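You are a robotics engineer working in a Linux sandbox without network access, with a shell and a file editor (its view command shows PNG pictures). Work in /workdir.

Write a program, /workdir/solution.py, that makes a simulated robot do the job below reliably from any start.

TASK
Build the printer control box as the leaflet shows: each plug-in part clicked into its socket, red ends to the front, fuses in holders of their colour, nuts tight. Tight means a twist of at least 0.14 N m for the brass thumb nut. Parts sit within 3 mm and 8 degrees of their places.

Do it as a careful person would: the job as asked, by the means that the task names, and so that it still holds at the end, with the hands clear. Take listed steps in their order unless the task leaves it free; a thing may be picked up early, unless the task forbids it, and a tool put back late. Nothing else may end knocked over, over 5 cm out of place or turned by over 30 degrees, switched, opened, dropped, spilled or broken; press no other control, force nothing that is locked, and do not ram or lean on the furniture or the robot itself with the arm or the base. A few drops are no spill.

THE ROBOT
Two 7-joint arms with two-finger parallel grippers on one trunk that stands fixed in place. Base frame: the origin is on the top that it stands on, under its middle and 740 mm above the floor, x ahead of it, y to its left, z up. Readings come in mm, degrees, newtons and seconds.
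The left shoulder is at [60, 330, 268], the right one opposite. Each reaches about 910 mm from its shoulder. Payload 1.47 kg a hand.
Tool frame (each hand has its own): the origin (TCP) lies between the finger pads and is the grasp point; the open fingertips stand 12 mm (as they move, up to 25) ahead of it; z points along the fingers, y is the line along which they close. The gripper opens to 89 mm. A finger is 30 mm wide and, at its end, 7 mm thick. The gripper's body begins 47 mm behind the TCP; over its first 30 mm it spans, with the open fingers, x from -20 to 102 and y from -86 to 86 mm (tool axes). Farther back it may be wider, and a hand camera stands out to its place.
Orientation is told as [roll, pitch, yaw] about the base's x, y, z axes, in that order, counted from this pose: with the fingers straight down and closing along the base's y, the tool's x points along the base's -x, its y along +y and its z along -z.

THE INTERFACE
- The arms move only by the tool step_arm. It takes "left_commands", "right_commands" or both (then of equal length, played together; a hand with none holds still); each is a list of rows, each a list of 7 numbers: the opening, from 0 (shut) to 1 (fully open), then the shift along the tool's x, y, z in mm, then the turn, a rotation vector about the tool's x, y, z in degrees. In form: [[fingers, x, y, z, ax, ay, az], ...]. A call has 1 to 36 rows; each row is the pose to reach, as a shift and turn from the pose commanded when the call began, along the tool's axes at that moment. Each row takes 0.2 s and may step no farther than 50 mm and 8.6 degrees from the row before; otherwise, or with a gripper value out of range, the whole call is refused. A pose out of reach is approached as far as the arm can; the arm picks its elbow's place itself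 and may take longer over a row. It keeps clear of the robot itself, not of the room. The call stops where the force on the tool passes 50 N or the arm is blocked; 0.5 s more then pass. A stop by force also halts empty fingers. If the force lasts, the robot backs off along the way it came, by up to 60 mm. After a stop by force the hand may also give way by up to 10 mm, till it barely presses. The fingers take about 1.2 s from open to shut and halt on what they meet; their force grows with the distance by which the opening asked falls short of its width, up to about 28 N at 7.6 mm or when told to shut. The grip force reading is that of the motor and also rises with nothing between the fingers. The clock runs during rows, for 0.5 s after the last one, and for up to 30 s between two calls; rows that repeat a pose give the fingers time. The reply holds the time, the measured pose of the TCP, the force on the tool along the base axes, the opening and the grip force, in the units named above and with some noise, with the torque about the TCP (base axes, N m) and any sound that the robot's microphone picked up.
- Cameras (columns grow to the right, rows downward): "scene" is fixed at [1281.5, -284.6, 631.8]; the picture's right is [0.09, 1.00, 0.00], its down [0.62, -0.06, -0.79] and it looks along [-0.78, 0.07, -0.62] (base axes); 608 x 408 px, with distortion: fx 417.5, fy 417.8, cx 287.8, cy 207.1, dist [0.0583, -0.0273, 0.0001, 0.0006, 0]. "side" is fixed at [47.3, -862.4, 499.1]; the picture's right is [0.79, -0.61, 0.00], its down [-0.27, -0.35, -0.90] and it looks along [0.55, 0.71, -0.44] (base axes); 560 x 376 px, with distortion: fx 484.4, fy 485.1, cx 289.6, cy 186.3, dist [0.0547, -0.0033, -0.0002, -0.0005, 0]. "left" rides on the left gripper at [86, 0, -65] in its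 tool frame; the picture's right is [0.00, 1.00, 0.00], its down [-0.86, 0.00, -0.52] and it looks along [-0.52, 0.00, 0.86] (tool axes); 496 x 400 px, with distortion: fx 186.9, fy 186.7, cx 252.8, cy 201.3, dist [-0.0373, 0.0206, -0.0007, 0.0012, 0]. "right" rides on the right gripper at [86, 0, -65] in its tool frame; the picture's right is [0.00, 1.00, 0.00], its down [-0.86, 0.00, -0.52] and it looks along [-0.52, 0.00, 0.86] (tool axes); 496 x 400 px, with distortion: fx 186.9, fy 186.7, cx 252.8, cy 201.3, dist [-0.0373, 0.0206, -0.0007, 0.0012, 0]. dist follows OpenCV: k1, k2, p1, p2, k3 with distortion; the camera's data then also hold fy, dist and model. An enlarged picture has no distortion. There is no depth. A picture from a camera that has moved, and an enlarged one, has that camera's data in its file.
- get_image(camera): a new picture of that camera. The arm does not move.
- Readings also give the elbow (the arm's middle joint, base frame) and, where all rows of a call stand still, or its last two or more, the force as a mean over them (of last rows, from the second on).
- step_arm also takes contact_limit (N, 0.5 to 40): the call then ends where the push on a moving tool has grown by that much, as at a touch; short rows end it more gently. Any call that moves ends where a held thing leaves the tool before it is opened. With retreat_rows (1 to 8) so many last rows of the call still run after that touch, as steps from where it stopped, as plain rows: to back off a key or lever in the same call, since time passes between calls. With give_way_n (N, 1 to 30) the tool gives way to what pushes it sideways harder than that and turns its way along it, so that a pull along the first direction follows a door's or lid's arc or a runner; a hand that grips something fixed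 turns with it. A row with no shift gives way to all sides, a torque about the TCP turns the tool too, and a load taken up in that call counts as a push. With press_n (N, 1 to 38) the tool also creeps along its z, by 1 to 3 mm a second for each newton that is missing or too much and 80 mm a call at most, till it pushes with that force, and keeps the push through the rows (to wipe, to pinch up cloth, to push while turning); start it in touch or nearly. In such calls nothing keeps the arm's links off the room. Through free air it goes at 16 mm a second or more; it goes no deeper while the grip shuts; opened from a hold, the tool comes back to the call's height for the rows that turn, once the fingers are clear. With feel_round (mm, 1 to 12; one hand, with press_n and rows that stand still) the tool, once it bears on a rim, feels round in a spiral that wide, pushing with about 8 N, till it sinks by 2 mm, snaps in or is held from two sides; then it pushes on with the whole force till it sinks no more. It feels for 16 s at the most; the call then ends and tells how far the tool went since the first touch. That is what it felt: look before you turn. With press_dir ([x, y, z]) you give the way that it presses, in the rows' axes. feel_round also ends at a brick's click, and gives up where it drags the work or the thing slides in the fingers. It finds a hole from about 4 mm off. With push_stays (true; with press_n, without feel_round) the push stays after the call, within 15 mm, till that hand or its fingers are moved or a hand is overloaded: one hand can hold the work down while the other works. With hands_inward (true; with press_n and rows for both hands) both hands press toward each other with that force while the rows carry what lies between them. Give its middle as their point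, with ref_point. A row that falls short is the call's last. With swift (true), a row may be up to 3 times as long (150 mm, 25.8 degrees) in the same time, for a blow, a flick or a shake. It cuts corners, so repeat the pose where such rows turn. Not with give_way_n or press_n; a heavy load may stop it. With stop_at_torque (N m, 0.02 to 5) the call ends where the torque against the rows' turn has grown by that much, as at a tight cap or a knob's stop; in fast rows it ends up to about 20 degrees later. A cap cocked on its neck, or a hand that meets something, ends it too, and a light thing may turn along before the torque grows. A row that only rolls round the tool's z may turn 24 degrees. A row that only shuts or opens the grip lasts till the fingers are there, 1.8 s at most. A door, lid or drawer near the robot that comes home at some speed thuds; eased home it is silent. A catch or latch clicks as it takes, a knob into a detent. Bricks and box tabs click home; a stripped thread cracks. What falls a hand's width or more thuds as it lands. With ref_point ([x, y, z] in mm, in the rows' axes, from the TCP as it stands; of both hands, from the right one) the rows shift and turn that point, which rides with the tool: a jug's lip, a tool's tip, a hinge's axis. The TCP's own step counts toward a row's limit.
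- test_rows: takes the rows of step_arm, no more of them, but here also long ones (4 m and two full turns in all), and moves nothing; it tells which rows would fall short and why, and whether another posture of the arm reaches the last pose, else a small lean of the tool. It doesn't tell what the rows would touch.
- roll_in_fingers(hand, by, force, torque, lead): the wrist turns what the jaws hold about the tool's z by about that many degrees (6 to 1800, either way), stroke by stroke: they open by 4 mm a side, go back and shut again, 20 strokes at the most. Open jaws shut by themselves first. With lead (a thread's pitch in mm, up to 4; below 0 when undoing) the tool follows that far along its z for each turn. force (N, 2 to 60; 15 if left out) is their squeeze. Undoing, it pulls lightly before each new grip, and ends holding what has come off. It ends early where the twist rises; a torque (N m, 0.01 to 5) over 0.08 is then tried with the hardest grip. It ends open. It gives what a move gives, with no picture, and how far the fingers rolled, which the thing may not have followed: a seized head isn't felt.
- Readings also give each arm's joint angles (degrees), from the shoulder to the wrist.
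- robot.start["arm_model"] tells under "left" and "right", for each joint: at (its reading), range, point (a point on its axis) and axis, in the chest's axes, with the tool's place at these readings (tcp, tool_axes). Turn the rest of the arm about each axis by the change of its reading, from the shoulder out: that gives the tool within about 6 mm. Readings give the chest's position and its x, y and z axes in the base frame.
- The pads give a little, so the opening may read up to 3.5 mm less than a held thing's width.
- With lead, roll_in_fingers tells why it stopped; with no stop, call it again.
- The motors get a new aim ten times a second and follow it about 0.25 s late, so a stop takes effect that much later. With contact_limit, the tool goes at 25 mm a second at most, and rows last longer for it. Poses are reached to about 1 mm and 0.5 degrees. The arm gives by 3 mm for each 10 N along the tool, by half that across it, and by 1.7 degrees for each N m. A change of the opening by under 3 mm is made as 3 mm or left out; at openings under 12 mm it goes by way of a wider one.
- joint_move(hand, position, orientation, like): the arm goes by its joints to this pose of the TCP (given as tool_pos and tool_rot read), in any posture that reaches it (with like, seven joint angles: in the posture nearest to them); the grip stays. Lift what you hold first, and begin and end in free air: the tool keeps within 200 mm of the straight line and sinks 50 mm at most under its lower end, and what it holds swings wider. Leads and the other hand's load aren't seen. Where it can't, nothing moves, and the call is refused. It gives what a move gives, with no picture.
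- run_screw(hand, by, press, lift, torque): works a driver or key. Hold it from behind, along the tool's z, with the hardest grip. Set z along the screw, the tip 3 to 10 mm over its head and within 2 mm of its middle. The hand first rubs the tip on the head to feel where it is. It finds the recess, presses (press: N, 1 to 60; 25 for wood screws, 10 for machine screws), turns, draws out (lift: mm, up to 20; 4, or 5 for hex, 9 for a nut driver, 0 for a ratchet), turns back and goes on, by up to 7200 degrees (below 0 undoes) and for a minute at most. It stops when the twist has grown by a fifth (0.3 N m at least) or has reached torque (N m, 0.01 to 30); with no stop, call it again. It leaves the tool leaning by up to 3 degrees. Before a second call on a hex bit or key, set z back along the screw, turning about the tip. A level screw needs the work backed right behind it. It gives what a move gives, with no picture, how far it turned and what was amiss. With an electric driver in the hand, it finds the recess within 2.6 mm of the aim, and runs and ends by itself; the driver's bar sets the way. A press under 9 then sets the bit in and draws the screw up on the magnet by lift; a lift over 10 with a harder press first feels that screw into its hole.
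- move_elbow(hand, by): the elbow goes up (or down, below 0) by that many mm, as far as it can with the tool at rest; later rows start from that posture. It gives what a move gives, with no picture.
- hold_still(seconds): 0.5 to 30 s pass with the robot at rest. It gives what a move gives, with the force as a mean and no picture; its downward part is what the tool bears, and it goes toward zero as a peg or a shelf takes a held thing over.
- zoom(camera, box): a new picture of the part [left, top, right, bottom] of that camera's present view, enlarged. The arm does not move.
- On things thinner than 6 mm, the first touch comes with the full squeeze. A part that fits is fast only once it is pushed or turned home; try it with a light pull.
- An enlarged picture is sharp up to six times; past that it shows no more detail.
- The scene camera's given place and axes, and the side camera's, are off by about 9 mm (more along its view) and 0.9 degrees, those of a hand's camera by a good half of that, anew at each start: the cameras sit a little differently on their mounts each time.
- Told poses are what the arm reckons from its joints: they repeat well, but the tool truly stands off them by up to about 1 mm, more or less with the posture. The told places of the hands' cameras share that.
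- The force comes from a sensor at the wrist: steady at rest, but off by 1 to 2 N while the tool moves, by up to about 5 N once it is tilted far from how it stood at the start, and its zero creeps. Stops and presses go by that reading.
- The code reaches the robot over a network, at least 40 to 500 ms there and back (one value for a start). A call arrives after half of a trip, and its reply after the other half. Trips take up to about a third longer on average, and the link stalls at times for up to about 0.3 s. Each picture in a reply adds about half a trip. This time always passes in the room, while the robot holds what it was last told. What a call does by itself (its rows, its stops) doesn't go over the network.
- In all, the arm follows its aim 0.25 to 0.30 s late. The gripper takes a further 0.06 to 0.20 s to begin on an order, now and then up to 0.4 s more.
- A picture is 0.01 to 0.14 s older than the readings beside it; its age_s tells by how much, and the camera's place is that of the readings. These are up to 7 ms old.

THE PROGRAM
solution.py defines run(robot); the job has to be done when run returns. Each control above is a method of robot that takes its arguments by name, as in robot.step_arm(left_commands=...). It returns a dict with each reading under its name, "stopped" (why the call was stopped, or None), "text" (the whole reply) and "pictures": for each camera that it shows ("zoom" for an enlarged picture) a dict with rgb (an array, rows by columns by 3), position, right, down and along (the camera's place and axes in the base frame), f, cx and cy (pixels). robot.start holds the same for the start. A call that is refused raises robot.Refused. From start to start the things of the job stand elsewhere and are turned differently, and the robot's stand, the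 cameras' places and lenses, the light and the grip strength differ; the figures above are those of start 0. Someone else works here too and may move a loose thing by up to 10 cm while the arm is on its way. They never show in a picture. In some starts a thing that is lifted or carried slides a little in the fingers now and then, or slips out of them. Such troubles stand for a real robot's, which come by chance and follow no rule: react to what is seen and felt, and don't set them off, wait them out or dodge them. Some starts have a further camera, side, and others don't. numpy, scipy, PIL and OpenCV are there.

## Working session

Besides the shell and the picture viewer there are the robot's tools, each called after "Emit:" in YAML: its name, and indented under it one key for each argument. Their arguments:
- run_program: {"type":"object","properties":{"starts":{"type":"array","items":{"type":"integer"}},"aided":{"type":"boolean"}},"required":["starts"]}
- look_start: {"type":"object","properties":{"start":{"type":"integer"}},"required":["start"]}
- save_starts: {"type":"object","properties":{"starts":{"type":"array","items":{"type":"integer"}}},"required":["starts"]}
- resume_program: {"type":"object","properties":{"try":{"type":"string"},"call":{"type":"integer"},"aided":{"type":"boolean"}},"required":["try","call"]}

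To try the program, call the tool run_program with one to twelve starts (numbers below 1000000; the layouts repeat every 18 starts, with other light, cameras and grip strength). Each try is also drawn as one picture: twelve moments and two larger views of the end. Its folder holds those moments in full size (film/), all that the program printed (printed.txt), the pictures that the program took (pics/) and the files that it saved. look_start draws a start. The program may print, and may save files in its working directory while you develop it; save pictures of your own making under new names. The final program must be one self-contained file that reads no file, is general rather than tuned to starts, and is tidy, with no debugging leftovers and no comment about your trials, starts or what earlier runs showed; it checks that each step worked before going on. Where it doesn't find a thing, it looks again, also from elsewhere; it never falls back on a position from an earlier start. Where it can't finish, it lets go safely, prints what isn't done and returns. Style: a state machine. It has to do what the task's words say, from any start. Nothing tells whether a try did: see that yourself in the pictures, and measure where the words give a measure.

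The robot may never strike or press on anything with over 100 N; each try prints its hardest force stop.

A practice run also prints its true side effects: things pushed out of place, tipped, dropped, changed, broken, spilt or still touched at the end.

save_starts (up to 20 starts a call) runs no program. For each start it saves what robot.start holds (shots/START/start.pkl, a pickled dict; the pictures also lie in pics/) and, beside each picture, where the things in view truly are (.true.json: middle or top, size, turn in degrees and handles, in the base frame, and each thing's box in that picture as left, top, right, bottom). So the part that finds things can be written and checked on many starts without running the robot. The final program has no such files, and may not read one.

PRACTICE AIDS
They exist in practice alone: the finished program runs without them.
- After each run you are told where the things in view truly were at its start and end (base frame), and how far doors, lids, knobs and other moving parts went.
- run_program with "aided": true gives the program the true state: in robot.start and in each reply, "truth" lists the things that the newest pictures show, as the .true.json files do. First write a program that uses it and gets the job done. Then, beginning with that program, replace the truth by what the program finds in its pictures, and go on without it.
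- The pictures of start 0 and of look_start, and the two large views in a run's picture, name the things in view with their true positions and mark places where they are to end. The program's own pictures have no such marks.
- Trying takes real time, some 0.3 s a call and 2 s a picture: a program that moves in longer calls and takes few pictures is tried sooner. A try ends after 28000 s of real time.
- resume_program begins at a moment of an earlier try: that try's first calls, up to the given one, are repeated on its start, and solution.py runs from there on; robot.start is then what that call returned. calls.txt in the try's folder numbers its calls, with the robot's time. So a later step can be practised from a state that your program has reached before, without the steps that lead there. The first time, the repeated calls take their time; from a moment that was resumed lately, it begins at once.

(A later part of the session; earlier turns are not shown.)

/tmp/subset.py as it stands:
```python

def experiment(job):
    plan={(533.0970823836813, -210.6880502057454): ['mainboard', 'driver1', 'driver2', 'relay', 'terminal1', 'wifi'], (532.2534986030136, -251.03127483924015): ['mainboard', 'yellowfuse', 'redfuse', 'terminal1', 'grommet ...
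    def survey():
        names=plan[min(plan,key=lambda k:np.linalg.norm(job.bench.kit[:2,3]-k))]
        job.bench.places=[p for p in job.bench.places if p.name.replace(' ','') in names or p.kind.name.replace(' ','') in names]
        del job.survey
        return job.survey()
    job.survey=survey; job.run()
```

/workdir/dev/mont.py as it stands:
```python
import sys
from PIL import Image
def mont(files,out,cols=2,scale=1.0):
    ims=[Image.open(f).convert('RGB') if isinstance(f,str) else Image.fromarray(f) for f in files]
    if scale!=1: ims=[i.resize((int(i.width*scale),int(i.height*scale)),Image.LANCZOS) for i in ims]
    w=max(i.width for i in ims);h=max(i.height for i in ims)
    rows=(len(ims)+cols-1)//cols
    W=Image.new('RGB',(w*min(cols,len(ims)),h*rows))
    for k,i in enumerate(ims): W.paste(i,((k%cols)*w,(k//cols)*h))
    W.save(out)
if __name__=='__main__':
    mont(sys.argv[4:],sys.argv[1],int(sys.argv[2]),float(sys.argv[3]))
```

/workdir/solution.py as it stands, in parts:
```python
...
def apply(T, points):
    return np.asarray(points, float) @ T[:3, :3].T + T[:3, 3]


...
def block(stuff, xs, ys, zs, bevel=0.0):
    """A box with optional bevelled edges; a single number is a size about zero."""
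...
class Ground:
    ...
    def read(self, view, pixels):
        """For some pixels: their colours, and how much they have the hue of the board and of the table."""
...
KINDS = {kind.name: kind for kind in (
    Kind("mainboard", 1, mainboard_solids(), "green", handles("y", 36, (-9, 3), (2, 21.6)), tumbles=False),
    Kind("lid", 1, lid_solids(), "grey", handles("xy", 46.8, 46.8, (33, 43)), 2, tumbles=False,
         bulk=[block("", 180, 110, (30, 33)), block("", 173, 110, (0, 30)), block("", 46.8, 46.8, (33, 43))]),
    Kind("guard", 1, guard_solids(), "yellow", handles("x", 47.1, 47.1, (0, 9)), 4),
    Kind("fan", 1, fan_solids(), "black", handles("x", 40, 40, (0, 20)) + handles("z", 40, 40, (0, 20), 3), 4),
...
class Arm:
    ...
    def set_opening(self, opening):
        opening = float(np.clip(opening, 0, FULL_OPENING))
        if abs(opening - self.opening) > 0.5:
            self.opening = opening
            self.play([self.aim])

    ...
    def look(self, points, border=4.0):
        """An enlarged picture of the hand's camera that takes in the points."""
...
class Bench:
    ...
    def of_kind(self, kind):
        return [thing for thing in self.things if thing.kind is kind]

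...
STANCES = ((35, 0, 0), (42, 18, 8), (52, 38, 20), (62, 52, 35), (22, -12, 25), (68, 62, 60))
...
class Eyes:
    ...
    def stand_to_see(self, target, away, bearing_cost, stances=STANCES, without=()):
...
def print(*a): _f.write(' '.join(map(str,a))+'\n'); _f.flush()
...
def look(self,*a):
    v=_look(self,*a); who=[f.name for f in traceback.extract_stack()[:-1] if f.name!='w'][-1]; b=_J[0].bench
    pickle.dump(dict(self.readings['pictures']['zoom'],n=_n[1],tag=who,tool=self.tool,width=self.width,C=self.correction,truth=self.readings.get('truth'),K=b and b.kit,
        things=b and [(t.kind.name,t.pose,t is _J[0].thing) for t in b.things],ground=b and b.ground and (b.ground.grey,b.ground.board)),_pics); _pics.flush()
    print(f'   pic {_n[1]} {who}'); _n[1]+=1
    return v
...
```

```bash
cd /workdir && cat dev/trace.py dev/subset.py dev/mock.py dev/sum.sh dev/show.sh dev/pics.py dev/resume.py dev/ed.py; ls runs | tail -20; nproc; free -g
```

```text
import pickle, time, sys, traceback, re, os
_f=open('log.txt','w'); _pics=open('pics.pkl','wb'); _J=[]; _n=[0,0]
os.makedirs('snap',exist_ok=True)
def print(*a): _f.write(' '.join(map(str,a))+'\n'); _f.flush()
def _r(v,n=1): return '('+' '.join(f'{x:.{n}f}' for x in v)+')'
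def _K(T):
    b=_J[0].bench; return T if b is None else b.to_kit@T
def _P(T): T=_K(T); return _r(T[:3,3])+f' t{tilt_of(T):.0f} y{heading(T[:3,0]):.0f}'
def _D(A,B): d=inverse(A)@B; return _r(d[:3,3])+_r(turn_vector(d[:3,:3]))
_call=Arm.call
def call(self,control,**a):
    who=[f.name for f in traceback.extract_stack()[:-1] if f.name not in('run','w','play','line','shift','<module>','look')][-2:]
    try: r=_call(self,control,**a)
    except Setback as e: print('   REFUSED',e,self.joints,np.round(a.get('like',0))); raise
    _n[0]+=1
    extra=[l for l in r['text'].split('\n') if not re.match(r'(left|right)[_ ]|time_s|chest|stops so far',l)]
    if control!='zoom':
        o={k:v for k,v in a.items() if k in('contact_limit','press_n','feel_round','torque','by','lead','give_way_n','stop_at_torque')}
        print(f'   #{_n[0]} {r["time_s"]:.0f}s','/'.join(who),control[:4],' '.join(f'{k[0]}{v:.3g}' for k,v in o.items()),_r(_K(self.tool)[:3,3]),'F'+_r(self.force),f'w{self.width}',re.sub(r'stopped in row (\d+) \(\w+ hand\): the force on the tool changed by[^|]*',r'TOUCH\1',' | '.join(extra))[:400])
    return r
Arm.call=call
_look=Arm.look
def look(self,*a):
    v=_look(self,*a); who=[f.name for f in traceback.extract_stack()[:-1] if f.name!='w'][-1]; b=_J[0].bench
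    pickle.dump(dict(self.readings['pictures']['zoom'],n=_n[1],tag=who,tool=self.tool,width=self.width,C=self.correction,truth=self.readings.get('truth'),K=b and b.kit,
        things=b and [(t.kind.name,t.pose,t is _J[0].thing) for t in b.things],ground=b and b.ground and (b.ground.grey,b.ground.board)),_pics); _pics.flush()
    print(f'   pic {_n[1]} {who}'); _n[1]+=1
    return v
Arm.look=look
def _truth(t):
    tr=[x for x in _J[0].arm.readings.get('truth') or [] if t.kind.name in x['name']]
    if not tr: return ''
    x=min(tr,key=lambda x:np.linalg.norm(x['centre']-t.middle)); return ' err'+_r(_J[0].bench.to_kit[:3,:3]@(t.middle-x['centre']))+f" tt{x.get('tilt',0):.0f}"
def _wrap(cls,name,before,after):
    f=getattr(cls,name)
    def w(self,*a,**k):
        b=before(self,*a) if before else None; r=f(self,*a,**k); s=after(self,b,r,*a)
        if s: print(' ',name,s)
        return r
    w.__name__=name; setattr(cls,name,w)
_wrap(Hands,'refind',lambda s,t,*a:t.pose,lambda s,b,r,t,*a:f'{r:.2f} d{_D(b,t.pose)} {_P(t.pose)}{_truth(t)}')
_wrap(Hands,'study_hold',lambda s,*a:s.grasp,lambda s,b,r,*a:f'{s.held.score:.2f} d(tool){_r(apply(inverse(s.grasp),s.held.kind.shape.middle)-apply(inverse(b),s.held.kind.shape.middle))}{_r(turn_vector((inverse(s.grasp)@b)[:3,:3]))} w{s.arm.width}{_truth(s.held)}')
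_wrap(Hands,'refind_host',lambda s,p:p.carrier.pose,lambda s,b,r,p:f'{r:.2f} d{_D(b,p.carrier.pose)} {_P(p.carrier.pose)}{_truth(p.carrier)}')
_wrap(Hands,'insert',None,lambda s,b,r,m:f'-> tool frame {_r(r@s.arm.tool[:3,:3]*(1,1,-1))} clicked {s.arm.clicked}')
_wrap(Planner,'plan',None,lambda s,b,m,*a:m and f'w{m.width:.0f} open{m.opening:.0f} {lean_of(m.start@m.grasp):.0f}/{lean_of(m.target@m.grasp):.0f} c{m.cost:.1f} -> {m.place.name if m.place else _P(m.target)}')
_wrap(Job,'inspect',None,lambda s,b,r:s.thing and f'{s.thing.score:.2f} {_P(s.thing.pose)}{_truth(s.thing)}')
_wrap(Bench,'discover',lambda s,*a:list(s.things),lambda s,b,r,*a:' '.join(f'{t.kind.name[:3]}{_r(apply(s.to_kit,t.middle)[:2],0)}{t.score:.2f}' for t in s.things if t not in b) or 'nothing')
class _Pk(pickle.Pickler):
    def persistent_id(s,o):
        if isinstance(o,Kind): return ('kind',o.name)
        if o is _J[0].robot: return ('robot',)
        if isinstance(o,type) and globals().get(o.__name__) is o and o.__module__==Job.__module__: return ('cls',o.__name__)
def _chosen(s,b,r):
    with open(f'snap/{_n[0]}.pkl','wb') as f:
        keep=s.arm.readings; s.arm.readings={k:v for k,v in keep.items() if k!='pictures'}; _Pk(f).dump(s); s.arm.readings=keep
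    print(f'== {s.place and s.place.name} call {_n[0]} t {s.arm.readings["time_s"]:.0f} cpu {time.process_time():.0f}')
_wrap(Job,'choose',None,_chosen)
def run(robot):
    job=Job(robot)
    if 'SNAP' in globals():
        import io,base64,zlib
        class U(pickle.Unpickler):
            def persistent_load(s,p): return robot if p[0]=='robot' else globals()[p[1]] if p[0]=='cls' else {**KINDS,'box':BOX,'fuse holders':HOLDERS}[p[1]]
        old=U(io.BytesIO(zlib.decompress(base64.b64decode(SNAP)))).load(); _n[0]=SNAP_CALL
        job.__dict__.update(old.__dict__); job.arm.readings.update(robot.start); job.find_box=job.choose
        fresh=leaflet_places(job.bench.box)
        for a,b in zip(fresh,job.bench.places): a.part=b.part
        job.bench.places=fresh; job.hands=Hands(job.arm,job.bench)
    _J.append(job)
    try: experiment(job) if 'experiment' in globals() else job.run()
    except Exception: print(traceback.format_exc())
    print('END',job.arm.readings['time_s'],'cpu',time.process_time())
# usage: subset.py layout=name,name ...  -> builds solution.py doing only these places
import sys,pickle,glob; sys.path.insert(0,'/workdir/dev'); import build
plan={}
for a in sys.argv[1:]:
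    l,names=a.split('='); K=pickle.load(open(f'/workdir/dev/benches/{l}.pkl','rb'))['K']; plan[(float(K[0,3]),float(K[1,3]))]=names.split(',')
open('/tmp/subset.py','w').write(f'''
def experiment(job):
    plan={plan!r}
    def survey():
        names=plan[min(plan,key=lambda k:np.linalg.norm(job.bench.kit[:2,3]-k))]
        job.bench.places=[p for p in job.bench.places if p.name.replace(' ','') in names or p.kind.name.replace(' ','') in names]
        del job.survey
        return job.survey()
    job.survey=survey; job.run()
''')
build.build('z','/workdir/solution.py',['/workdir/dev/trace.py','/tmp/subset.py'])
# kinematic dry run of solution.py (trace build) with vision stubbed: mock.py [layouts]
import sys,os,pickle,time,glob,types,re,numpy as np
from multiprocessing import Pool
def go(n):
    os.makedirs(f'/tmp/mock/{n}',exist_ok=True); os.chdir(f'/tmp/mock/{n}')
    m=types.ModuleType('sol'); sys.modules['sol']=m; exec(compile(open('/workdir/solution.py').read(),'/workdir/solution.py','exec'),m.__dict__)
    D=pickle.load(open(f'/workdir/dev/benches/{n}.pkl','rb')); S=dict(D['start']); S['pictures']=pickle.load(open('/workdir/shots/0/start.pkl','rb'))['pictures']
    class Rb:
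        class Refused(Exception): pass
        start=S
        def __init__(s): s.k={h:m.Kinematics(S,h) for h in('left','right')}; s.q={h:np.array(S[h+'_joint angles']) for h in s.k}; s.t=0; s.w=89
        def T(s,h): return s.k[h].chain(s.q[h])[2][0]
        def rep(s,h,stopped=None,text=''):
            T=s.T(h); s.t+=0.8
            return {h+'_tool_pos':T[:3,3],h+'_tool_rot':m.Rotation.from_matrix(T[:3,:3]@m.DOWN).as_euler('xyz',degrees=True),h+'_joint angles':s.q[h],h+'_grip_width':round(s.w,1),'text':text,'stopped':stopped,'time_s':s.t}
        def joint_move(s,hand,position,orientation,like):
            T=m.pose(position,m.Rotation.from_euler('xyz',orientation,degrees=True).as_matrix()@m.DOWN); q=s.k[hand].solve(T,like,margin=0)[0][0]
            s.t+=1.5+np.abs(q-s.q[hand]).max()/90; s.q[hand]=q; return s.rep(hand)
        def step_arm(s,contact_limit=None,press_n=None,press_dir=None,give_way_n=None,stop_at_torque=None,**k):
            (key,rows),=k.items(); h=key[:-9]; T0=s.T(h); job=m._J[0]; stop=None; rows=np.array(rows); assert len(rows)<=36 and 0<=rows[0,0]<=1
            w=rows[-1,0]*89; th=job.thing
            if w<s.w and th is not None and job.move and s.w>=job.move.width-.1 and th.boxes.distances(m.apply(T0,m.lattice(range(-14,15,2),(0,job.move.width/2-.5),(12,16,m.fingertip(job.move.width)-.5)))).min()<.3: w=max(w,job.move.width)
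            if w==0 and job.hands and job.hands.held: w=s.w
            s.w=w; last=np.eye(4)
            for r in rows:
                d=m.pose(r[1:4],m.turn(r[4:],1)); assert m.distance(d,last)<50 and m.angle_between(d,last)<24; last=d; T=T0@d; s.t+=.2
                if contact_limit and job.hands.held: low=(job.move.target@job.hands.grasp)[2,3]
                elif contact_limit and w==0: low=th.corners[:,2].max()+m.fingertip(0)
                else: low=-1e9
                if T[2,3]<low: T[2,3]=low; stop='touch'
                q,ok=s.k[h].solve(T,s.q[h],margin=0); s.q[h]=q[0]
                if stop: break
            return s.rep(h,stop,'heard: snap' if press_n and press_n>(15 if th.kind.count>1 else 25) else '')
        def zoom(s,camera,box): r=s.rep(camera); s.t-=.3; r['pictures']={'zoom':dict(S['pictures'][camera],rgb=np.zeros((4,4,3)),dist=0,position=(s.T(camera)@m.CAMERA_MOUNT)[:3,3])}; return r
        def roll_in_fingers(s,hand,**k):
            job=m._J[0]; s.q[hand]=s.k[hand].solve(job.move.target@job.hands.grasp,s.q[hand])[0][0]; s.w=27; return s.rep(hand,text=TIGHT)
    class G(m.Ground):
        def __init__(s,kit,views): s.kit=kit; s.to_kit=m.inverse(kit); s.grey=s.board=0
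    G.__name__='Ground'; G.__module__='sol'; m.Ground=G
    m.guess_kit=lambda v:D['K']; m.calibrate=lambda v,k:(D['K'],np.eye(4),1); m.fit_edges=lambda s,T,*a,**k:(T,.8)
    m.search_pose=lambda *a:(m._J[0].thing.pose,1.); m.Clues=lambda *a:types.SimpleNamespace(colour_score=lambda T:.5)
    def disc(B,views):
        if not B.things: B.leaflet=B.leaflet_boxes(*D['leaflet']); B.things=[m.Thing(m.KINDS[k],T) for k,T in D['things']]
    m.Bench.discover=disc
    m.run(Rb()); L=open('log.txt').read().split('\n')
    bad=[l for l in L if l and not re.match(r'\s|==',l)]
    if 'Traceback' in ''.join(bad): bad=L[-9:]
    return f'L{n}: moves {sum("plan " in l for l in L)} '+' | '.join(bad)[:700]
TIGHT='twist'
if __name__=='__main__':
    with Pool(2,maxtasksperchild=1) as p:
        for s in p.imap(go,sys.argv[1:] or sorted(int(os.path.basename(f)[:-4]) for f in glob.glob('/workdir/dev/benches/*.pkl'))): print(s,flush=True)
#!/bin/bash
# sum.sh RUN : short digest
for d in /workdir/runs/$1*; do echo "## $(basename $d)"; grep -E "^[^ ]|insert ->|heard|REFUSED|passed its" $d/log.txt | sed -E 's/ cpu.*//; s/  insert -> tool frame/ /; s/clicked //; s/^ +(#[0-9]+) [0-9]+s ([a-z_]+).* (p[0-9.]+) .*(heard: [a-z]+).*/\1 \2 \3 \4/' | cut -c1-${2:-130} | tr '\n' ' ' | sed 's/== /\n/g'; echo; done
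#!/bin/bash
# show.sh RUN_start from to
awk -v a=$2 -v b=$3 '/^   #/{n=substr($1,2)+0} n>=a&&n<=b' /workdir/runs/$1/log.txt | grep -v "${4:-zzzz}" | sed -E 's/^ +//; s/ (step|join) / /; s/ [0-9]+s / /; s/ +/ /g' | cut -c1-${5:-170}
from meas import *
import glob
def load(run):
    out=[]; f=open(glob.glob(f'/workdir/runs/{run}*/pics.pkl')[0],'rb')
    while True:
        try: out.append(pickle.load(f))
        except (EOFError,pickle.UnpicklingError): return out
def view(p): return View(p,p['C'],hand_boxes(p['width']).at(p['tool']))
def draw(p,scale=2,gamma=0.8,only=False,raw=False):
    v=view(p); im=None
    ts=[Thing(KINDS[n],T) for n,T,m in p['things'] or [] if m or not only]
    for t in ([] if raw else ts):
        v.screens=Boxes.join([v.hand]+[o.boxes for o in ts if o is not t])
        if v.shows(v.project(t.middle),-200): im=overlay(t.kind.shape,t.pose,v,scale,gamma=gamma,im=im)
    if im is None: im=cv2.resize((255*(v.rgb/255.)**gamma).astype('uint8'),None,fx=scale,fy=scale,interpolation=cv2.INTER_CUBIC)
    cv2.putText(im,f"{p['n']} {p['tag']}",(5,20),0,0.6,(255,255,0),2)
    return im
def save(ims,cols=2,out='/tmp/o.png'):
    h=max(i.shape[0] for i in ims); w=max(i.shape[1] for i in ims)
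    ims=[np.pad(i,((0,h-i.shape[0]),(0,w-i.shape[1]),(0,0))) for i in ims]; ims+= [0*ims[0]]*(-len(ims)%cols)
    cv2.imwrite(out,np.vstack([np.hstack(ims[i:i+cols]) for i in range(0,len(ims),cols)])[...,::-1])
if __name__=='__main__':
    P=load(sys.argv[1]); sc=float(sys.argv[2])
    ims=[draw(P[int(k.rstrip('r'))],sc,raw=k.endswith('r')) for k in sys.argv[4:]]; save(ims,min(int(sys.argv[3]),len(ims)))
import sys,zlib,base64; sys.path.insert(0,'/workdir/dev'); import build
run,call=sys.argv[1:3]
open('/tmp/snap.py','w').write(f"SNAP_CALL={call}\nSNAP={base64.b64encode(zlib.compress(open(f'/workdir/runs/{run}/snap/{call}.pkl','rb').read()))!r}\n")
build.build('z','/workdir/solution.py',['/workdir/dev/trace.py','/tmp/snap.py']+sys.argv[3:])
def sub(p,*pairs):
    p='/workdir/'+p; s=open(p).read()
    for a,b in zip(pairs[::2],pairs[1::2]):
        assert s.count(a)==1,(p,s.count(a),a)
        s=s.replace(a,b)
    open(p,'w').write(s)
def cut(p,a,b,new):
    p='/workdir/'+p; s=open(p).read(); i=s.index(a); j=s.index(b,i) if b else len(s)
    open(p,'w').write(s[:i]+new+s[j:])
011_start17
011_start3
011_start4
011_start8
012_start0
013_start0
014_start0
015_start0
016_start0
016_start1
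016_start13
016_start15
016_start4
016_start8
016_start9
017_start0
017_start1
017_start15
017_start8
017_start9
2
               total        used        free      shared  buff/cache   available
Mem:               3           0           3           0           0           3
Swap:              0           0           0
```

```bash
cd /workdir && dev/sum.sh 017 | cut -c1-420
```

```text
## 017_start0

mainboard call 59 t 67   (-0.5 0.2 0.6) False 
driver 1 call 88 t 148 driver 1: the pose is out of reach 
driver 1 call 118 t 206 driver 1: the pose is out of reach 
driver 1 call 125 t 219 driver 1: the pose is out of reach 
driver 2 call 132 t 232 driver 2: the pose is out of reach 
driver 2 call 139 t 245 driver 2: the pose is out of reach 
driver 2 call 146 t 257 driver 2: the pose is out of reach 
relay call 153 t 269 relay: the part is no longer where it was 
relay call 162 t 289 relay: the part is no longer where it was 
relay call 171 t 312 relay: the part is no longer where it was 
wifi call 180 t 334 #206 insert p20 heard: snap   (-0.6 0.7 0.2) True 
terminal 1 call 211 t 386    REFUSED joint_move was refused: it found no way there; nothing moved [-11.7 -22.7  21.2 168.9  39.1  12.9 142.5] [ -24.   49.   #286 insert p19.8 heard: snap   (-0.0 -0.1 -0.0) True 
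None call 291 t 538 END 537.6 
## 017_start1

mainboard call 59 t 57   (-0.5 0.4 0.4) False 
terminal 1 call 88 t 130   (-0.5 -1.2 1.7) False #150 push_home p21.7 heard: snap 
yellow fuse call 154 t 239 yellow fuse: the part stays 7 mm above its seat 
yellow fuse call 204 t 317 yellow fuse: the part stays 6 mm above its seat 
yellow fuse call 254 t 397 yellow fuse: the part stays 6 mm above its seat 
red fuse call 304 t 473 red fuse: the pose is out of reach 
red fuse call 330 t 511   (0.7 -0.8 1.3) False red fuse: there is no place to look from 
red fuse call 369 t 576 red fuse: the part stays 6 mm above its seat red fuse: the part met something 4 mm above the board 
grommet 1 call 422 t 655   (-0.2 -0.9 -0.2) False 
grommet 2 call 466 t 723   (-0.2 0.4 0.7) False 
None call 506 t 787 END 787.4 
## 017_start15

lid call 60 t 50   (-1.2 -0.1 1.7) False 
nut 1 call 98 t 144 nut 1: the fingers did not shut on the part as planned 
nut 1 call 113 t 168 nut 1: the fingers did not shut on the part as planned 
nut 1 call 127 t 190 nut 1: the fingers did not shut on the part as planned 
fan call 141 t 212   (0.0 -1.2 0.4) False #176 push_home p30.2 heard: snap 
guard call 180 t 272   (-0.8 0.6 2.8) False #240 push_home p29.8 heard: snap 
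None call 244 t 375 END 374.7 
## 017_start8

grommet 1 call 59 t 51   (0.6 1.9 0.9) False 
grommet 2 call 100 t 146   (0.2 -0.5 0.5) False 
lid call 138 t 206 lid: the part is no longer where it was 
lid call 147 t 219 lid: the part is not where it was seen 
lid call 153 t 228 lid: the part is not where it was seen 
nut 1 call 158 t 234 nut 1: the fingers did not shut on the part as planned 
nut 1 call 171 t 257 nut 1: the fingers did not shut on the part as planned 
nut 1 call 185 t 279 nut 1: the fingers did not shut on the part as planned 
None call 199 t 300 END 300.4 
## 017_start9

lid call 59 t 38    REFUSED joint_move was refused: it found no way there; nothing moved [ 27.3  12.7   0.8 106.8  27.3  -0.5 -10.8] [ 34.  -4.   1    REFUSED joint_move was refused: it found no way there; nothing moved [ 34.8   4.1  -4.  118.2  66.7 -15.8 -46.1] [ 34.  -4.   1   (-1.4 2.2 -0.3) False 
nut 1 call 102 t 131 nut 1: the fingers did not shut on the part as planned 
nut 1 call 116 t 152 nut 1: the fingers did not shut on the part as planned 
nut 1 call 130 t 171 nut 1: the fingers did not shut on the part as planned 
nut 2 call 144 t 191 nut 2: the fingers did not shut on the part as planned 
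nut 2 call 158 t 210 nut 2: the fingers did not shut on the part as planned 
nut 2 call 172 t 230 nut 2: the fingers did not shut on the part as planned 
fan call 186 t 251 #213 insert p20.1 heard: snap   (-2.3 0.2 0.7) True 
guard call 218 t 289 guard: the part met something 7 mm above the board guard: the pose is out of reach guard: the pose is out of reach guard: the pose is out of reach guard: the pose is out of reach guard: the pose is out of reach guard: the pose is out of reach END 324.1 
```

View /workdir/start0/pics/000_scene.png

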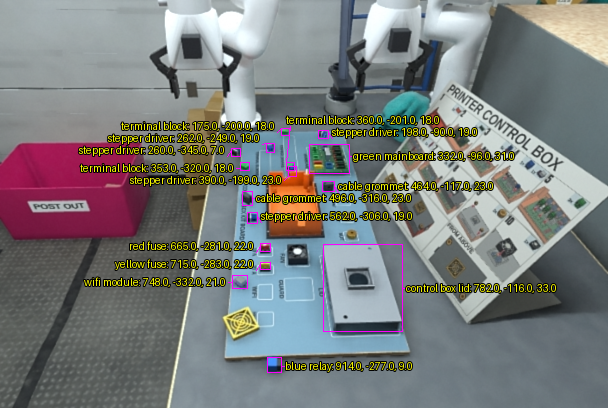

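```bash
cd /workdir && dev/show.sh 017_start9 218 245 'swing_to'; dev/show.sh 017_start15 100 113 'swing_to'
```

```text
#219 inspect/set_opening (-3.2 -2.4 120.2) F(0.2 0.7 0.1) w88.8 
pic 78 close_views
pic 79 close_views
inspect 0.79 (330.3 -35.5 0.0) t0 y100
plan w47 open57 25/25 c4.5 -> (-337.8 132.2 0.0) t0 y45
#224 take/set_opening (313.5 -21.6 107.6) F(0.0 0.7 0.4) w56.7 
pic 80 take
refind 0.87 d(-0.4 0.4 0.0)(0.2 0.1 -0.1) (329.9 -35.9 0.1) t0 y100
#227 take/approach c3.5 (327.6 -36.6 36.6) F(0.1 0.8 0.6) w56.7 
#228 take/approach c3.5 (327.7 -36.5 32.8) F(0.1 0.7 0.3) w56.7 
#229 take/approach c3.5 (326.5 -36.0 29.6) F(0.2 0.6 0.5) w56.7 
#230 take/set_opening (326.7 -36.1 30.0) F(0.2 0.5 0.6) w46.8 
#231 take/take (326.8 -36.1 35.5) F(0.1 0.8 0.3) w46.8 
#232 take/rise (326.8 -36.2 68.0) F(0.2 0.7 0.0) w46.8 
pic 81 study_hold
study_hold 0.49 d(tool)(0.1 0.0 -0.0)(-0.0 0.0 0.1) w46.8
#234 carry/travel (273.6 -43.3 155.8) F(0.1 0.5 0.3) w46.8 
#237 carry/travel (-340.8 134.7 54.4) F(0.4 0.1 -0.1) w46.8 
pic 82 study_hold
study_hold 0.25 d(tool)(0.5 -0.1 -0.3)(-0.0 8.4 0.0) w46.8
#239 set_down/approach c2.5 (-337.7 132.6 36.6) F(0.6 0.7 -0.1) w46.8 TOUCH7
guard: the part met something 7 mm above the board
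guard: the pose is out of reach
guard: the pose is out of reach
guard: the pose is out of reach
guard: the pose is out of reach
guard: the pose is out of reach
guard: the pose is out of reach
END 324.1 cpu 38.233704126
#101 go_to_any/travel (93.2 121.1 64.3) F(-0.1 0.3 -0.6) w88.8 
pic 54 close_views
pic 55 close_views
inspect 0.94 (95.4 119.7 -0.6) t1 y-8
plan w19 open29 1/0 c2.1 -> nut 1
#105 take/set_opening (94.7 121.5 63.9) F(-0.2 -0.1 -0.2) w28.9 
pic 56 take
refind 0.98 d(-0.0 0.2 -0.0)(-0.0 0.0 0.0) (95.4 119.9 -0.6) t1 y-8
#108 take/approach c3.5 (96.6 119.5 38.7) F(0.4 0.1 0.1) w28.9 
#109 take/approach c3.5 (96.0 119.6 32.4) F(0.2 0.2 0.1) w28.9 
#110 take/approach c3.5 (95.7 119.7 29.1) F(0.1 0.0 -0.2) w28.9 
#111 take/set_opening (95.7 119.7 29.3) F(0.1 0.2 0.1) w21.6 
#112 let_go/set_opening (95.7 119.6 29.2) F(0.2 0.2 -0.2) w31.6 
nut 1: the fingers did not shut on the part as planned
#113 recover/rise (95.7 119.9 60.8) F(-0.3 0.1 -0.3) w31.6 
== nut 1 call 113 t 168 cpu 37
```

```bash
cd /workdir && cd dev && OMP_NUM_THREADS=1 python3 pics.py 017_start9 1 2 81 82 81r 82r
```

```text
(no output)
```

View /tmp/o.png

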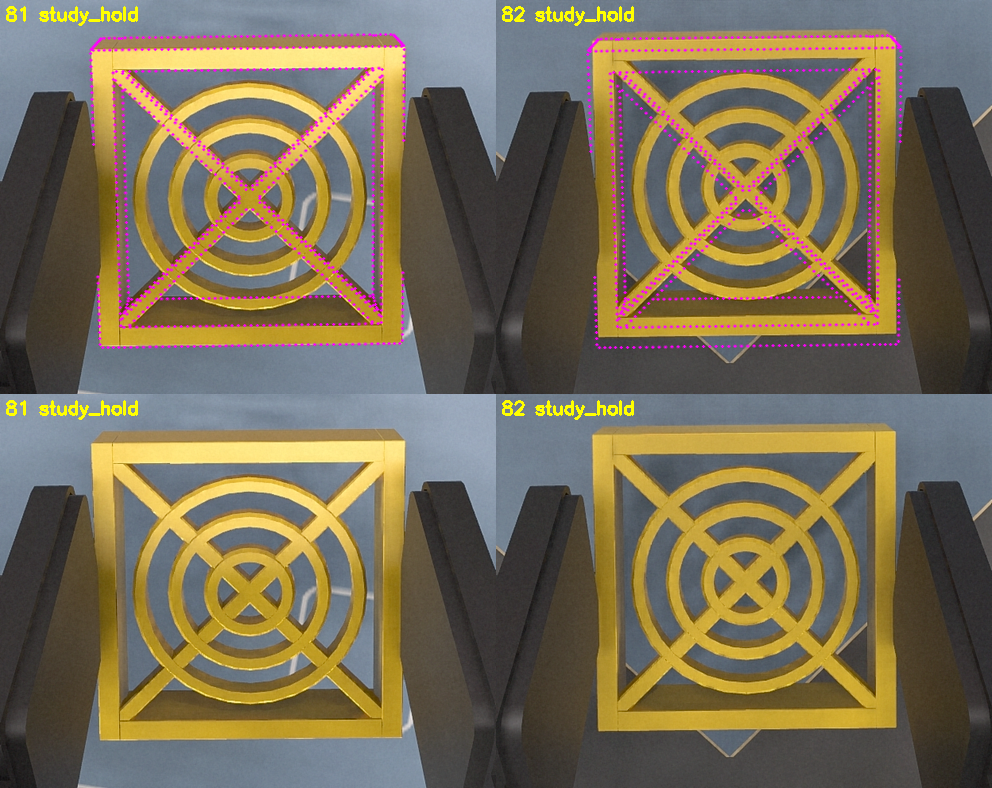

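```bash
cd /workdir && dev/show.sh 017_start1 160 182 'swing_to' 120; cd dev && OMP_NUM_THREADS=1 python3 pics.py 017_start1 1 2 67 68 69 70
```

```text
#160 take/set_opening (186.4 -64.7 70.8) F(-0.1 -0.1 -0.2) w29.3 
pic 67 take
refind 0.84 d(0.2 0.3 0.0)(-0.0 -0.1 -0.0) (184.7 -65.6 1.2) t0 y-0 err(-0.1 1.3 1.8) tt0
#163 take/approach c3.5 (184.7 -65.6 47.8) F(0.0 0.2 -0.2) w29.3 
#164 take/approach c3.5 (184.9 -65.6 41.7) F(-0.1 0.0 -0.1) w29.3 
#165 take/approach c3.5 (184.8 -65.6 38.2) F(-0.1 0.0 -0.2) w29.3 
#166 take/set_opening (184.8 -65.6 38.2) F(-0.1 0.1 -0.1) w18.8 
#167 take/take (184.7 -65.7 44.8) F(0.0 0.2 -0.4) w18.8 
#168 take/rise (184.3 -65.7 76.5) F(0.0 0.2 -0.5) w18.8 
pic 68 study_hold
study_hold 0.59 d(tool)(0.0 -0.3 0.0)(-0.0 0.0 -0.0) w18.8 err(0.4 0.7 2.1) tt0
#170 carry/travel (180.5 -66.0 126.4) F(-0.2 0.1 -0.6) w18.8 
#172 carry/travel (47.7 -31.6 67.4) F(0.1 -0.1 -0.2) w18.8 
pic 69 study_hold
study_hold 0.58 d(tool)(-0.5 0.2 0.0)(-0.0 0.2 -0.0) w18.8 err(-0.1 0.3 2.0) tt0
pic 70 refind_host
refind_host 0.61 d(-1.1 -1.0 0.1)(-0.0 0.0 -0.1) (-1.7 -1.3 10.6) t0 y0 err(-1.0 0.2 1.0) tt0
#175 insert/approach c3.5 (46.7 -32.0 61.3) F(-0.1 0.0 -0.2) w18.8 
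#176 insert/approach c3.5 (47.3 -31.9 57.4) F(0.0 -0.1 0.5) w18.8 
#177 insert/approach c3.5 (47.5 -32.1 55.8) F(-0.5 -0.2 0.1) w18.8 TOUCH6
#178 insert/press p3.8 (48.1 -32.3 55.9) F(-2.8 0.6 5.1) w18.8 
#179 insert/press p3.8 (47.9 -32.2 55.9) F(0.5 -0.8 2.7) w18.8 
#180 insert/press p3.8 (47.6 -32.4 55.8) F(0.6 1.7 4.2) w18.8 
#181 insert/press p3.8 (48.2 -32.4 55.7) F(-2.9 2.2 4.3) w18.8 
#182 insert/press p3.8 (48.3 -32.1 55.7) F(-2.4 -1.4 3.1) w18.8 
```

View /tmp/o.png

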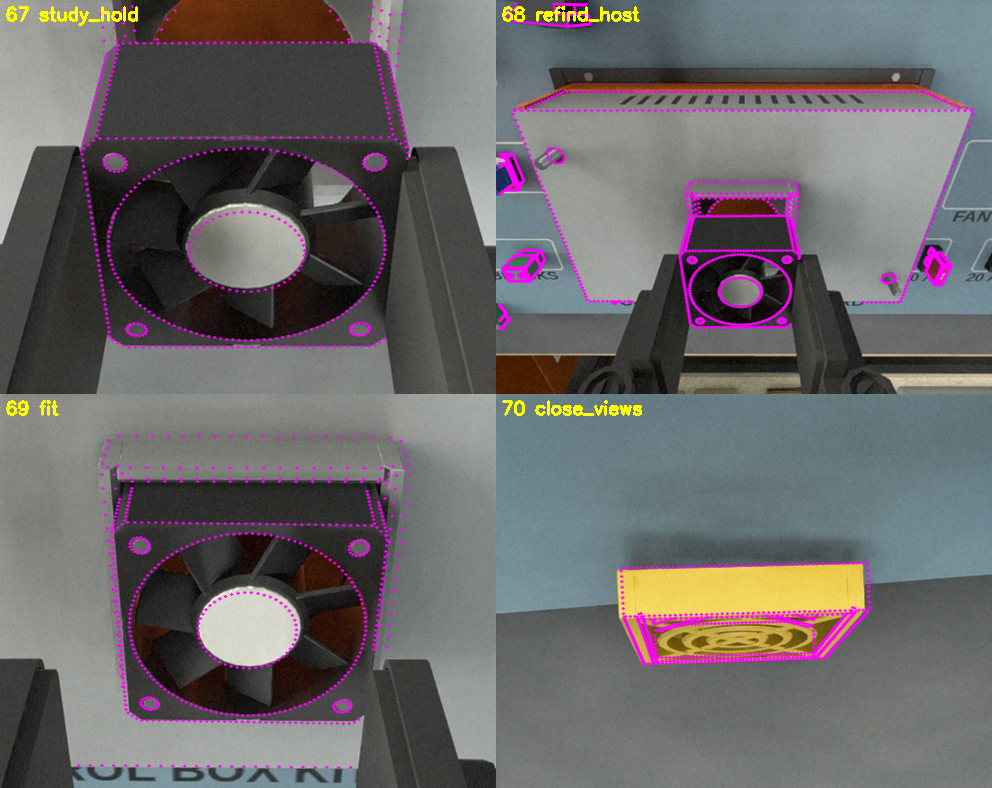

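```bash
cd /workdir/dev && sed -i "s#glob.glob(f'/workdir/runs/{run}\*/pics.pkl')\[0\]#sorted(glob.glob(f'/workdir/runs/{run}*/pics.pkl'),key=len)[0]#" pics.py && OMP_NUM_THREADS=1 python3 pics.py 017_start1 1 2 67 69 69r 70
```

```text
(no output)
```

View /tmp/o.png

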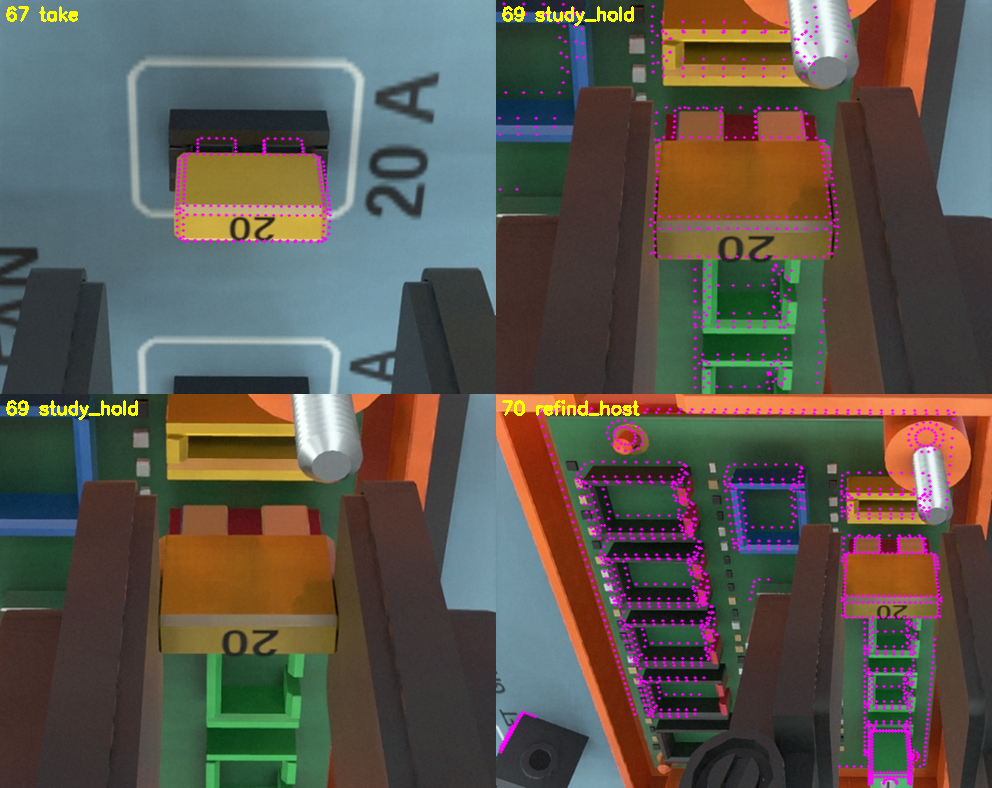

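```bash
cd /workdir && cat dev/meas.py dev/build.py && ls runs/017_start0/snap && head -5 runs/017_start0/calls.txt && sed -n 88,90p runs/017_start0/calls.txt | cut -c1-150
```

```text
import sys,pickle; sys.path.insert(0,'/workdir/dev')
import build; build.build('z','/workdir/dev/core.py')
from core import *
from mont import mont
np.set_printoptions(precision=2,suppress=True,linewidth=170)
def overlay(shape,T,v,scale=2,crop=False,gamma=1.0,col=(255,0,255),im=None):
    if im is None: im=cv2.resize((255*(v.rgb/255.)**gamma).astype('uint8'),None,fx=scale,fy=scale,interpolation=cv2.INTER_CUBIC)
    c=visible_edges(shape,T,v); P=(v.project(apply(T,shape.edge_points[c]))+.5)*scale-.5
    for p in P: cv2.circle(im,(int(p[0]*16),int(p[1]*16)),14,col,-1,cv2.LINE_AA,4)
    if crop:
        m=(v.project(apply(T,shape.middle))*scale).astype(int); r=int(crop)
        im=np.pad(im,((r,r),(r,r),(0,0)))[max(0,m[1]):m[1]+2*r,max(0,m[0]):m[0]+2*r]
    return im
def fit_model(make,params,groups,free=None,reaches=(6,4,3,2,2,1.5,1.3,1.3),spacing=1.0,C=None,fitC=False,view_sigma=0.4,prior=0.5):
    """groups: list of [T, views]; each view gets its own small shift."""
    params=dict(params); free=list(params) if free is None else free
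    C=np.eye(4) if C is None else C
    views=[v for g in groups for v in g[1]]
    for v in views:
        if not hasattr(v,'off'): v.off=np.zeros(6)
    nP=len(free); nG=len(groups); nV=len(views)
    def setcam(v): v.camera=v.told@getattr(v,'C',C)@nudge(v.off)
    for reach in reaches:
        S=Shape(make(**params),spacing)
        # barycentric
        ij=[]
        for p,w,si in zip(S.edge_points,S.edge_ways,S.edge_solid):
            c=S.solids[si].corners-p; t=c@w; on=np.nonzero(np.linalg.norm(c-t[:,None]*w,axis=1)<1e-3)[0]
            i,j=on[np.argmin(t[on])],on[np.argmax(t[on])]; ij.append((si,i,j,-t[i]/(t[j]-t[i])))
        off=np.cumsum([0]+[len(s.corners) for s in S.solids]); ij=np.array(ij); I=(off[ij[:,0].astype(int)]+ij[:,1]).astype(int); J=(off[ij[:,0].astype(int)]+ij[:,2]).astype(int); t=ij[:,3:]
        D=[]
        for k in free:
            c=np.vstack([s.corners for s in make(**{**params,k:params[k]+.01})]); D.append((c[I]*(1-t)+c[J]*t-S.edge_points)/.01)
        D=np.array(D).reshape(nP,len(S.edge_points),3)
        R=[];G=[];W=[];ms=[];vi=0
        for gi,g in enumerate(groups):
            T=g[0]
            for v in g[1]:
                setcam(v); c=visible_edges(S,T,v); m=match_edges(S,T,v,c,reach); ms.append(m)
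                r=np.zeros((len(c),nP+6*nG+6+6*nV))
                r[:,:nP]=np.einsum('knj,nj->nk',D[:,c],m.slopes@T[:3,:3]); r[:,nP+6*gi:nP+6*gi+6]=pose_rows(m,T)
                cr=-pose_rows(m,v.camera); r[:,nP+6*nG:nP+6*nG+6]=cr; o=nP+6*nG+6+6*vi; r[:,o:o+6]=cr; vi+=1
                R.append(r);G.append(m.gaps);W.append(m.strengths)
        vs=np.r_[[1/view_sigma**2]*3,[1/(view_sigma/400)**2]*3]*3
        st=np.r_[[prior]*nP,np.concatenate([FREE if len(g)<3 else g[2] for g in groups]),(FREE*.01 if fitC else FREE*1e12),np.tile(vs,nV)]
        pull=np.r_[np.zeros(nP+6*nG+6),np.concatenate([-v.off for v in views])]
        s=robust_step(np.vstack(R),np.concatenate(G),np.concatenate(W),reach,st,pull)
        for k,d in zip(free,s): params[k]+=d
        for gi,g in enumerate(groups): g[0]=g[0]@nudge(s[nP+6*gi:nP+6*gi+6])
        C=C@nudge(s[nP+6*nG:nP+6*nG+6])
        for vi,v in enumerate(views): v.off=v.off+s[nP+6*nG+6+6*vi:][:6]; setcam(v)
    print('score',[round(edge_score([m]),2) for m in ms])
    print(', '.join(f'{k}={params[k]:.2f}' for k in free))
    return params,C,Shape(make(**params),spacing)
import glob,sys
def build(upto='z',out=None,extra=()):
    s=''.join(open(f).read() for f in sorted(glob.glob('/workdir/src/*.py')) if f.split('/')[-1][0]<=upto)
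    s=s.rstrip('\n')+'\n'+''.join('\n\n'+open(f).read() for f in extra)
    if out: open(out,'w').write(s)
    return s
if __name__=='__main__':
    build('z','/workdir/dev/core.py'); build('z','/workdir/solution.py',sys.argv[1:])
118.pkl
125.pkl
132.pkl
139.pkl
146.pkl
153.pkl
162.pkl
171.pkl
180.pkl
211.pkl
291.pkl
59.pkl
88.pkl
1 2.3 s joint_move
2 7.6 s joint_move
3 8.0 s zoom
4 10.3 s joint_move
5 10.8 s zoom
88 148.6 s zoom
89 150.7 s step_arm
90 153.1 s joint_move
```

```bash
cd /workdir && cat > dev/e2.py <<'EOF'
def experiment(job):
    arm,b=job.arm,job.bench; board=b.places[0].part; job.thing=board
    arm.set_opening(89)
    for bearing,st in ((0,STANCES),(90,STANCES),(180,STANCES),(270,STANCES),(45,((12,-18,0),(22,-12,10),(35,0,50))),(225,((12,-18,0),(22,-12,10),(35,0,50)))):
        try: job.eyes.stand_to_see(board.middle,165,partial(angle_apart,bearing),st)
        except Setback as e: print(e); continue
        arm.look(board.corners,4)
        for x,y in itertools.product((-42,0,42),(-22,22)):
            arm.look(apply(board.pose,block('',(x-26,x+26),(y-22,y+22),(0,8)).corners),0)
    for name in ('nut','guard','red fuse'):
        t=job.thing=b.of_kind(KINDS[name])[0]
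        for bearing in (0,100,250):
            try: job.eyes.stand_to_see(t.middle,140,partial(angle_apart,bearing),((52,20,0),)+STANCES[:2])
            except Setback as e: print(e); continue
            arm.look(t.corners,3)
EOF
python3 dev/resume.py 017_start0 88 /workdir/dev/e2.py && python3 -c "
import ast;ast.parse(open('/workdir/solution.py').read())"
```

```text
(no output)
```

Emit:
resume_program:
  try: "017_start0"
  call: 88
  aided: true

```text
start 0: the program ran to its end; ended at 265 s after 75 calls; force stops 0; side effects: none; picture: runs/018_start0/film.png
truly, at the start (base frame, mm): green mainboard middle [332.0, -96.0, 31.0], turned -2.0 degrees; cable grommet middle [464.0, -117.0, 23.0], turned 2.0 degrees; cable grommet middle [496.0, -316.0, 23.0], turned 134.0 degrees; control box lid middle [782.0, -116.0, 33.0], turned -2.0 degrees; stepper driver middle [198.0, -90.0, 19.0], turned 69.0 degrees; stepper driver middle [262.0, -249.0, 19.0], turned 11.0 degrees; stepper driver middle [260.0, -345.0, 7.0], turned 137.0 degrees; stepper driver middle [562.0, -306.0, 19.0], turned 90.0 degrees; stepper driver middle [390.0, -199.0, 23.0], turned -2.0 degrees; terminal block middle [175.0, -200.0, 18.0], turned -14.0 degrees; terminal block middle [353.0, -320.0, 18.0], turned -44.0 degrees; terminal block middle [360.0, -201.0, 18.0], turned 61.0 degrees; red fuse middle [665.0, -281.0, 22.0], turned -2.0 degrees; yellow fuse middle [715.0, -283.0, 22.0], turned -2.0 degrees; wifi module middle [748.0, -332.0, 21.0], turned 45.0 degrees; blue relay middle [914.0, -277.0, 9.0], turned -97.0 degrees
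truly, at the end (base frame, mm): green mainboard middle [532.0, -210.0, 33.0], turned -2.0 degrees; cable grommet middle [464.0, -117.0, 23.0], turned 2.0 degrees; cable grommet middle [496.0, -316.0, 23.0], turned 134.0 degrees; control box lid middle [782.0, -116.0, 33.0], turned -2.0 degrees; stepper driver middle [198.0, -90.0, 19.0], turned 69.0 degrees; stepper driver middle [262.0, -249.0, 19.0], turned 11.0 degrees; stepper driver middle [260.0, -345.0, 7.0], turned 137.0 degrees; stepper driver middle [562.0, -306.0, 19.0], turned 90.0 degrees; stepper driver middle [390.0, -199.0, 23.0], turned -2.0 degrees; terminal block middle [175.0, -200.0, 18.0], turned -14.0 degrees; terminal block middle [353.0, -320.0, 18.0], turned -44.0 degrees; terminal block middle [360.0, -201.0, 18.0], turned 61.0 degrees; red fuse middle [665.0, -281.0, 22.0], turned -2.0 degrees; yellow fuse middle [715.0, -283.0, 22.0], turned -2.0 degrees; wifi module middle [748.0, -332.0, 21.0], turned 45.0 degrees; blue relay middle [914.0, -277.0, 9.0], turned -97.0 degrees
```

```bash
cd /workdir && grep -v "^   " runs/018_start0/log.txt; grep -c pic runs/018_start0/log.txt; cd dev; OMP_NUM_THREADS=1 python3 pics.py 018_start0 1 3 5r 12r 19r 26r 33r 40r
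```

```text
END 264.0 cpu 1.572972844
51
```

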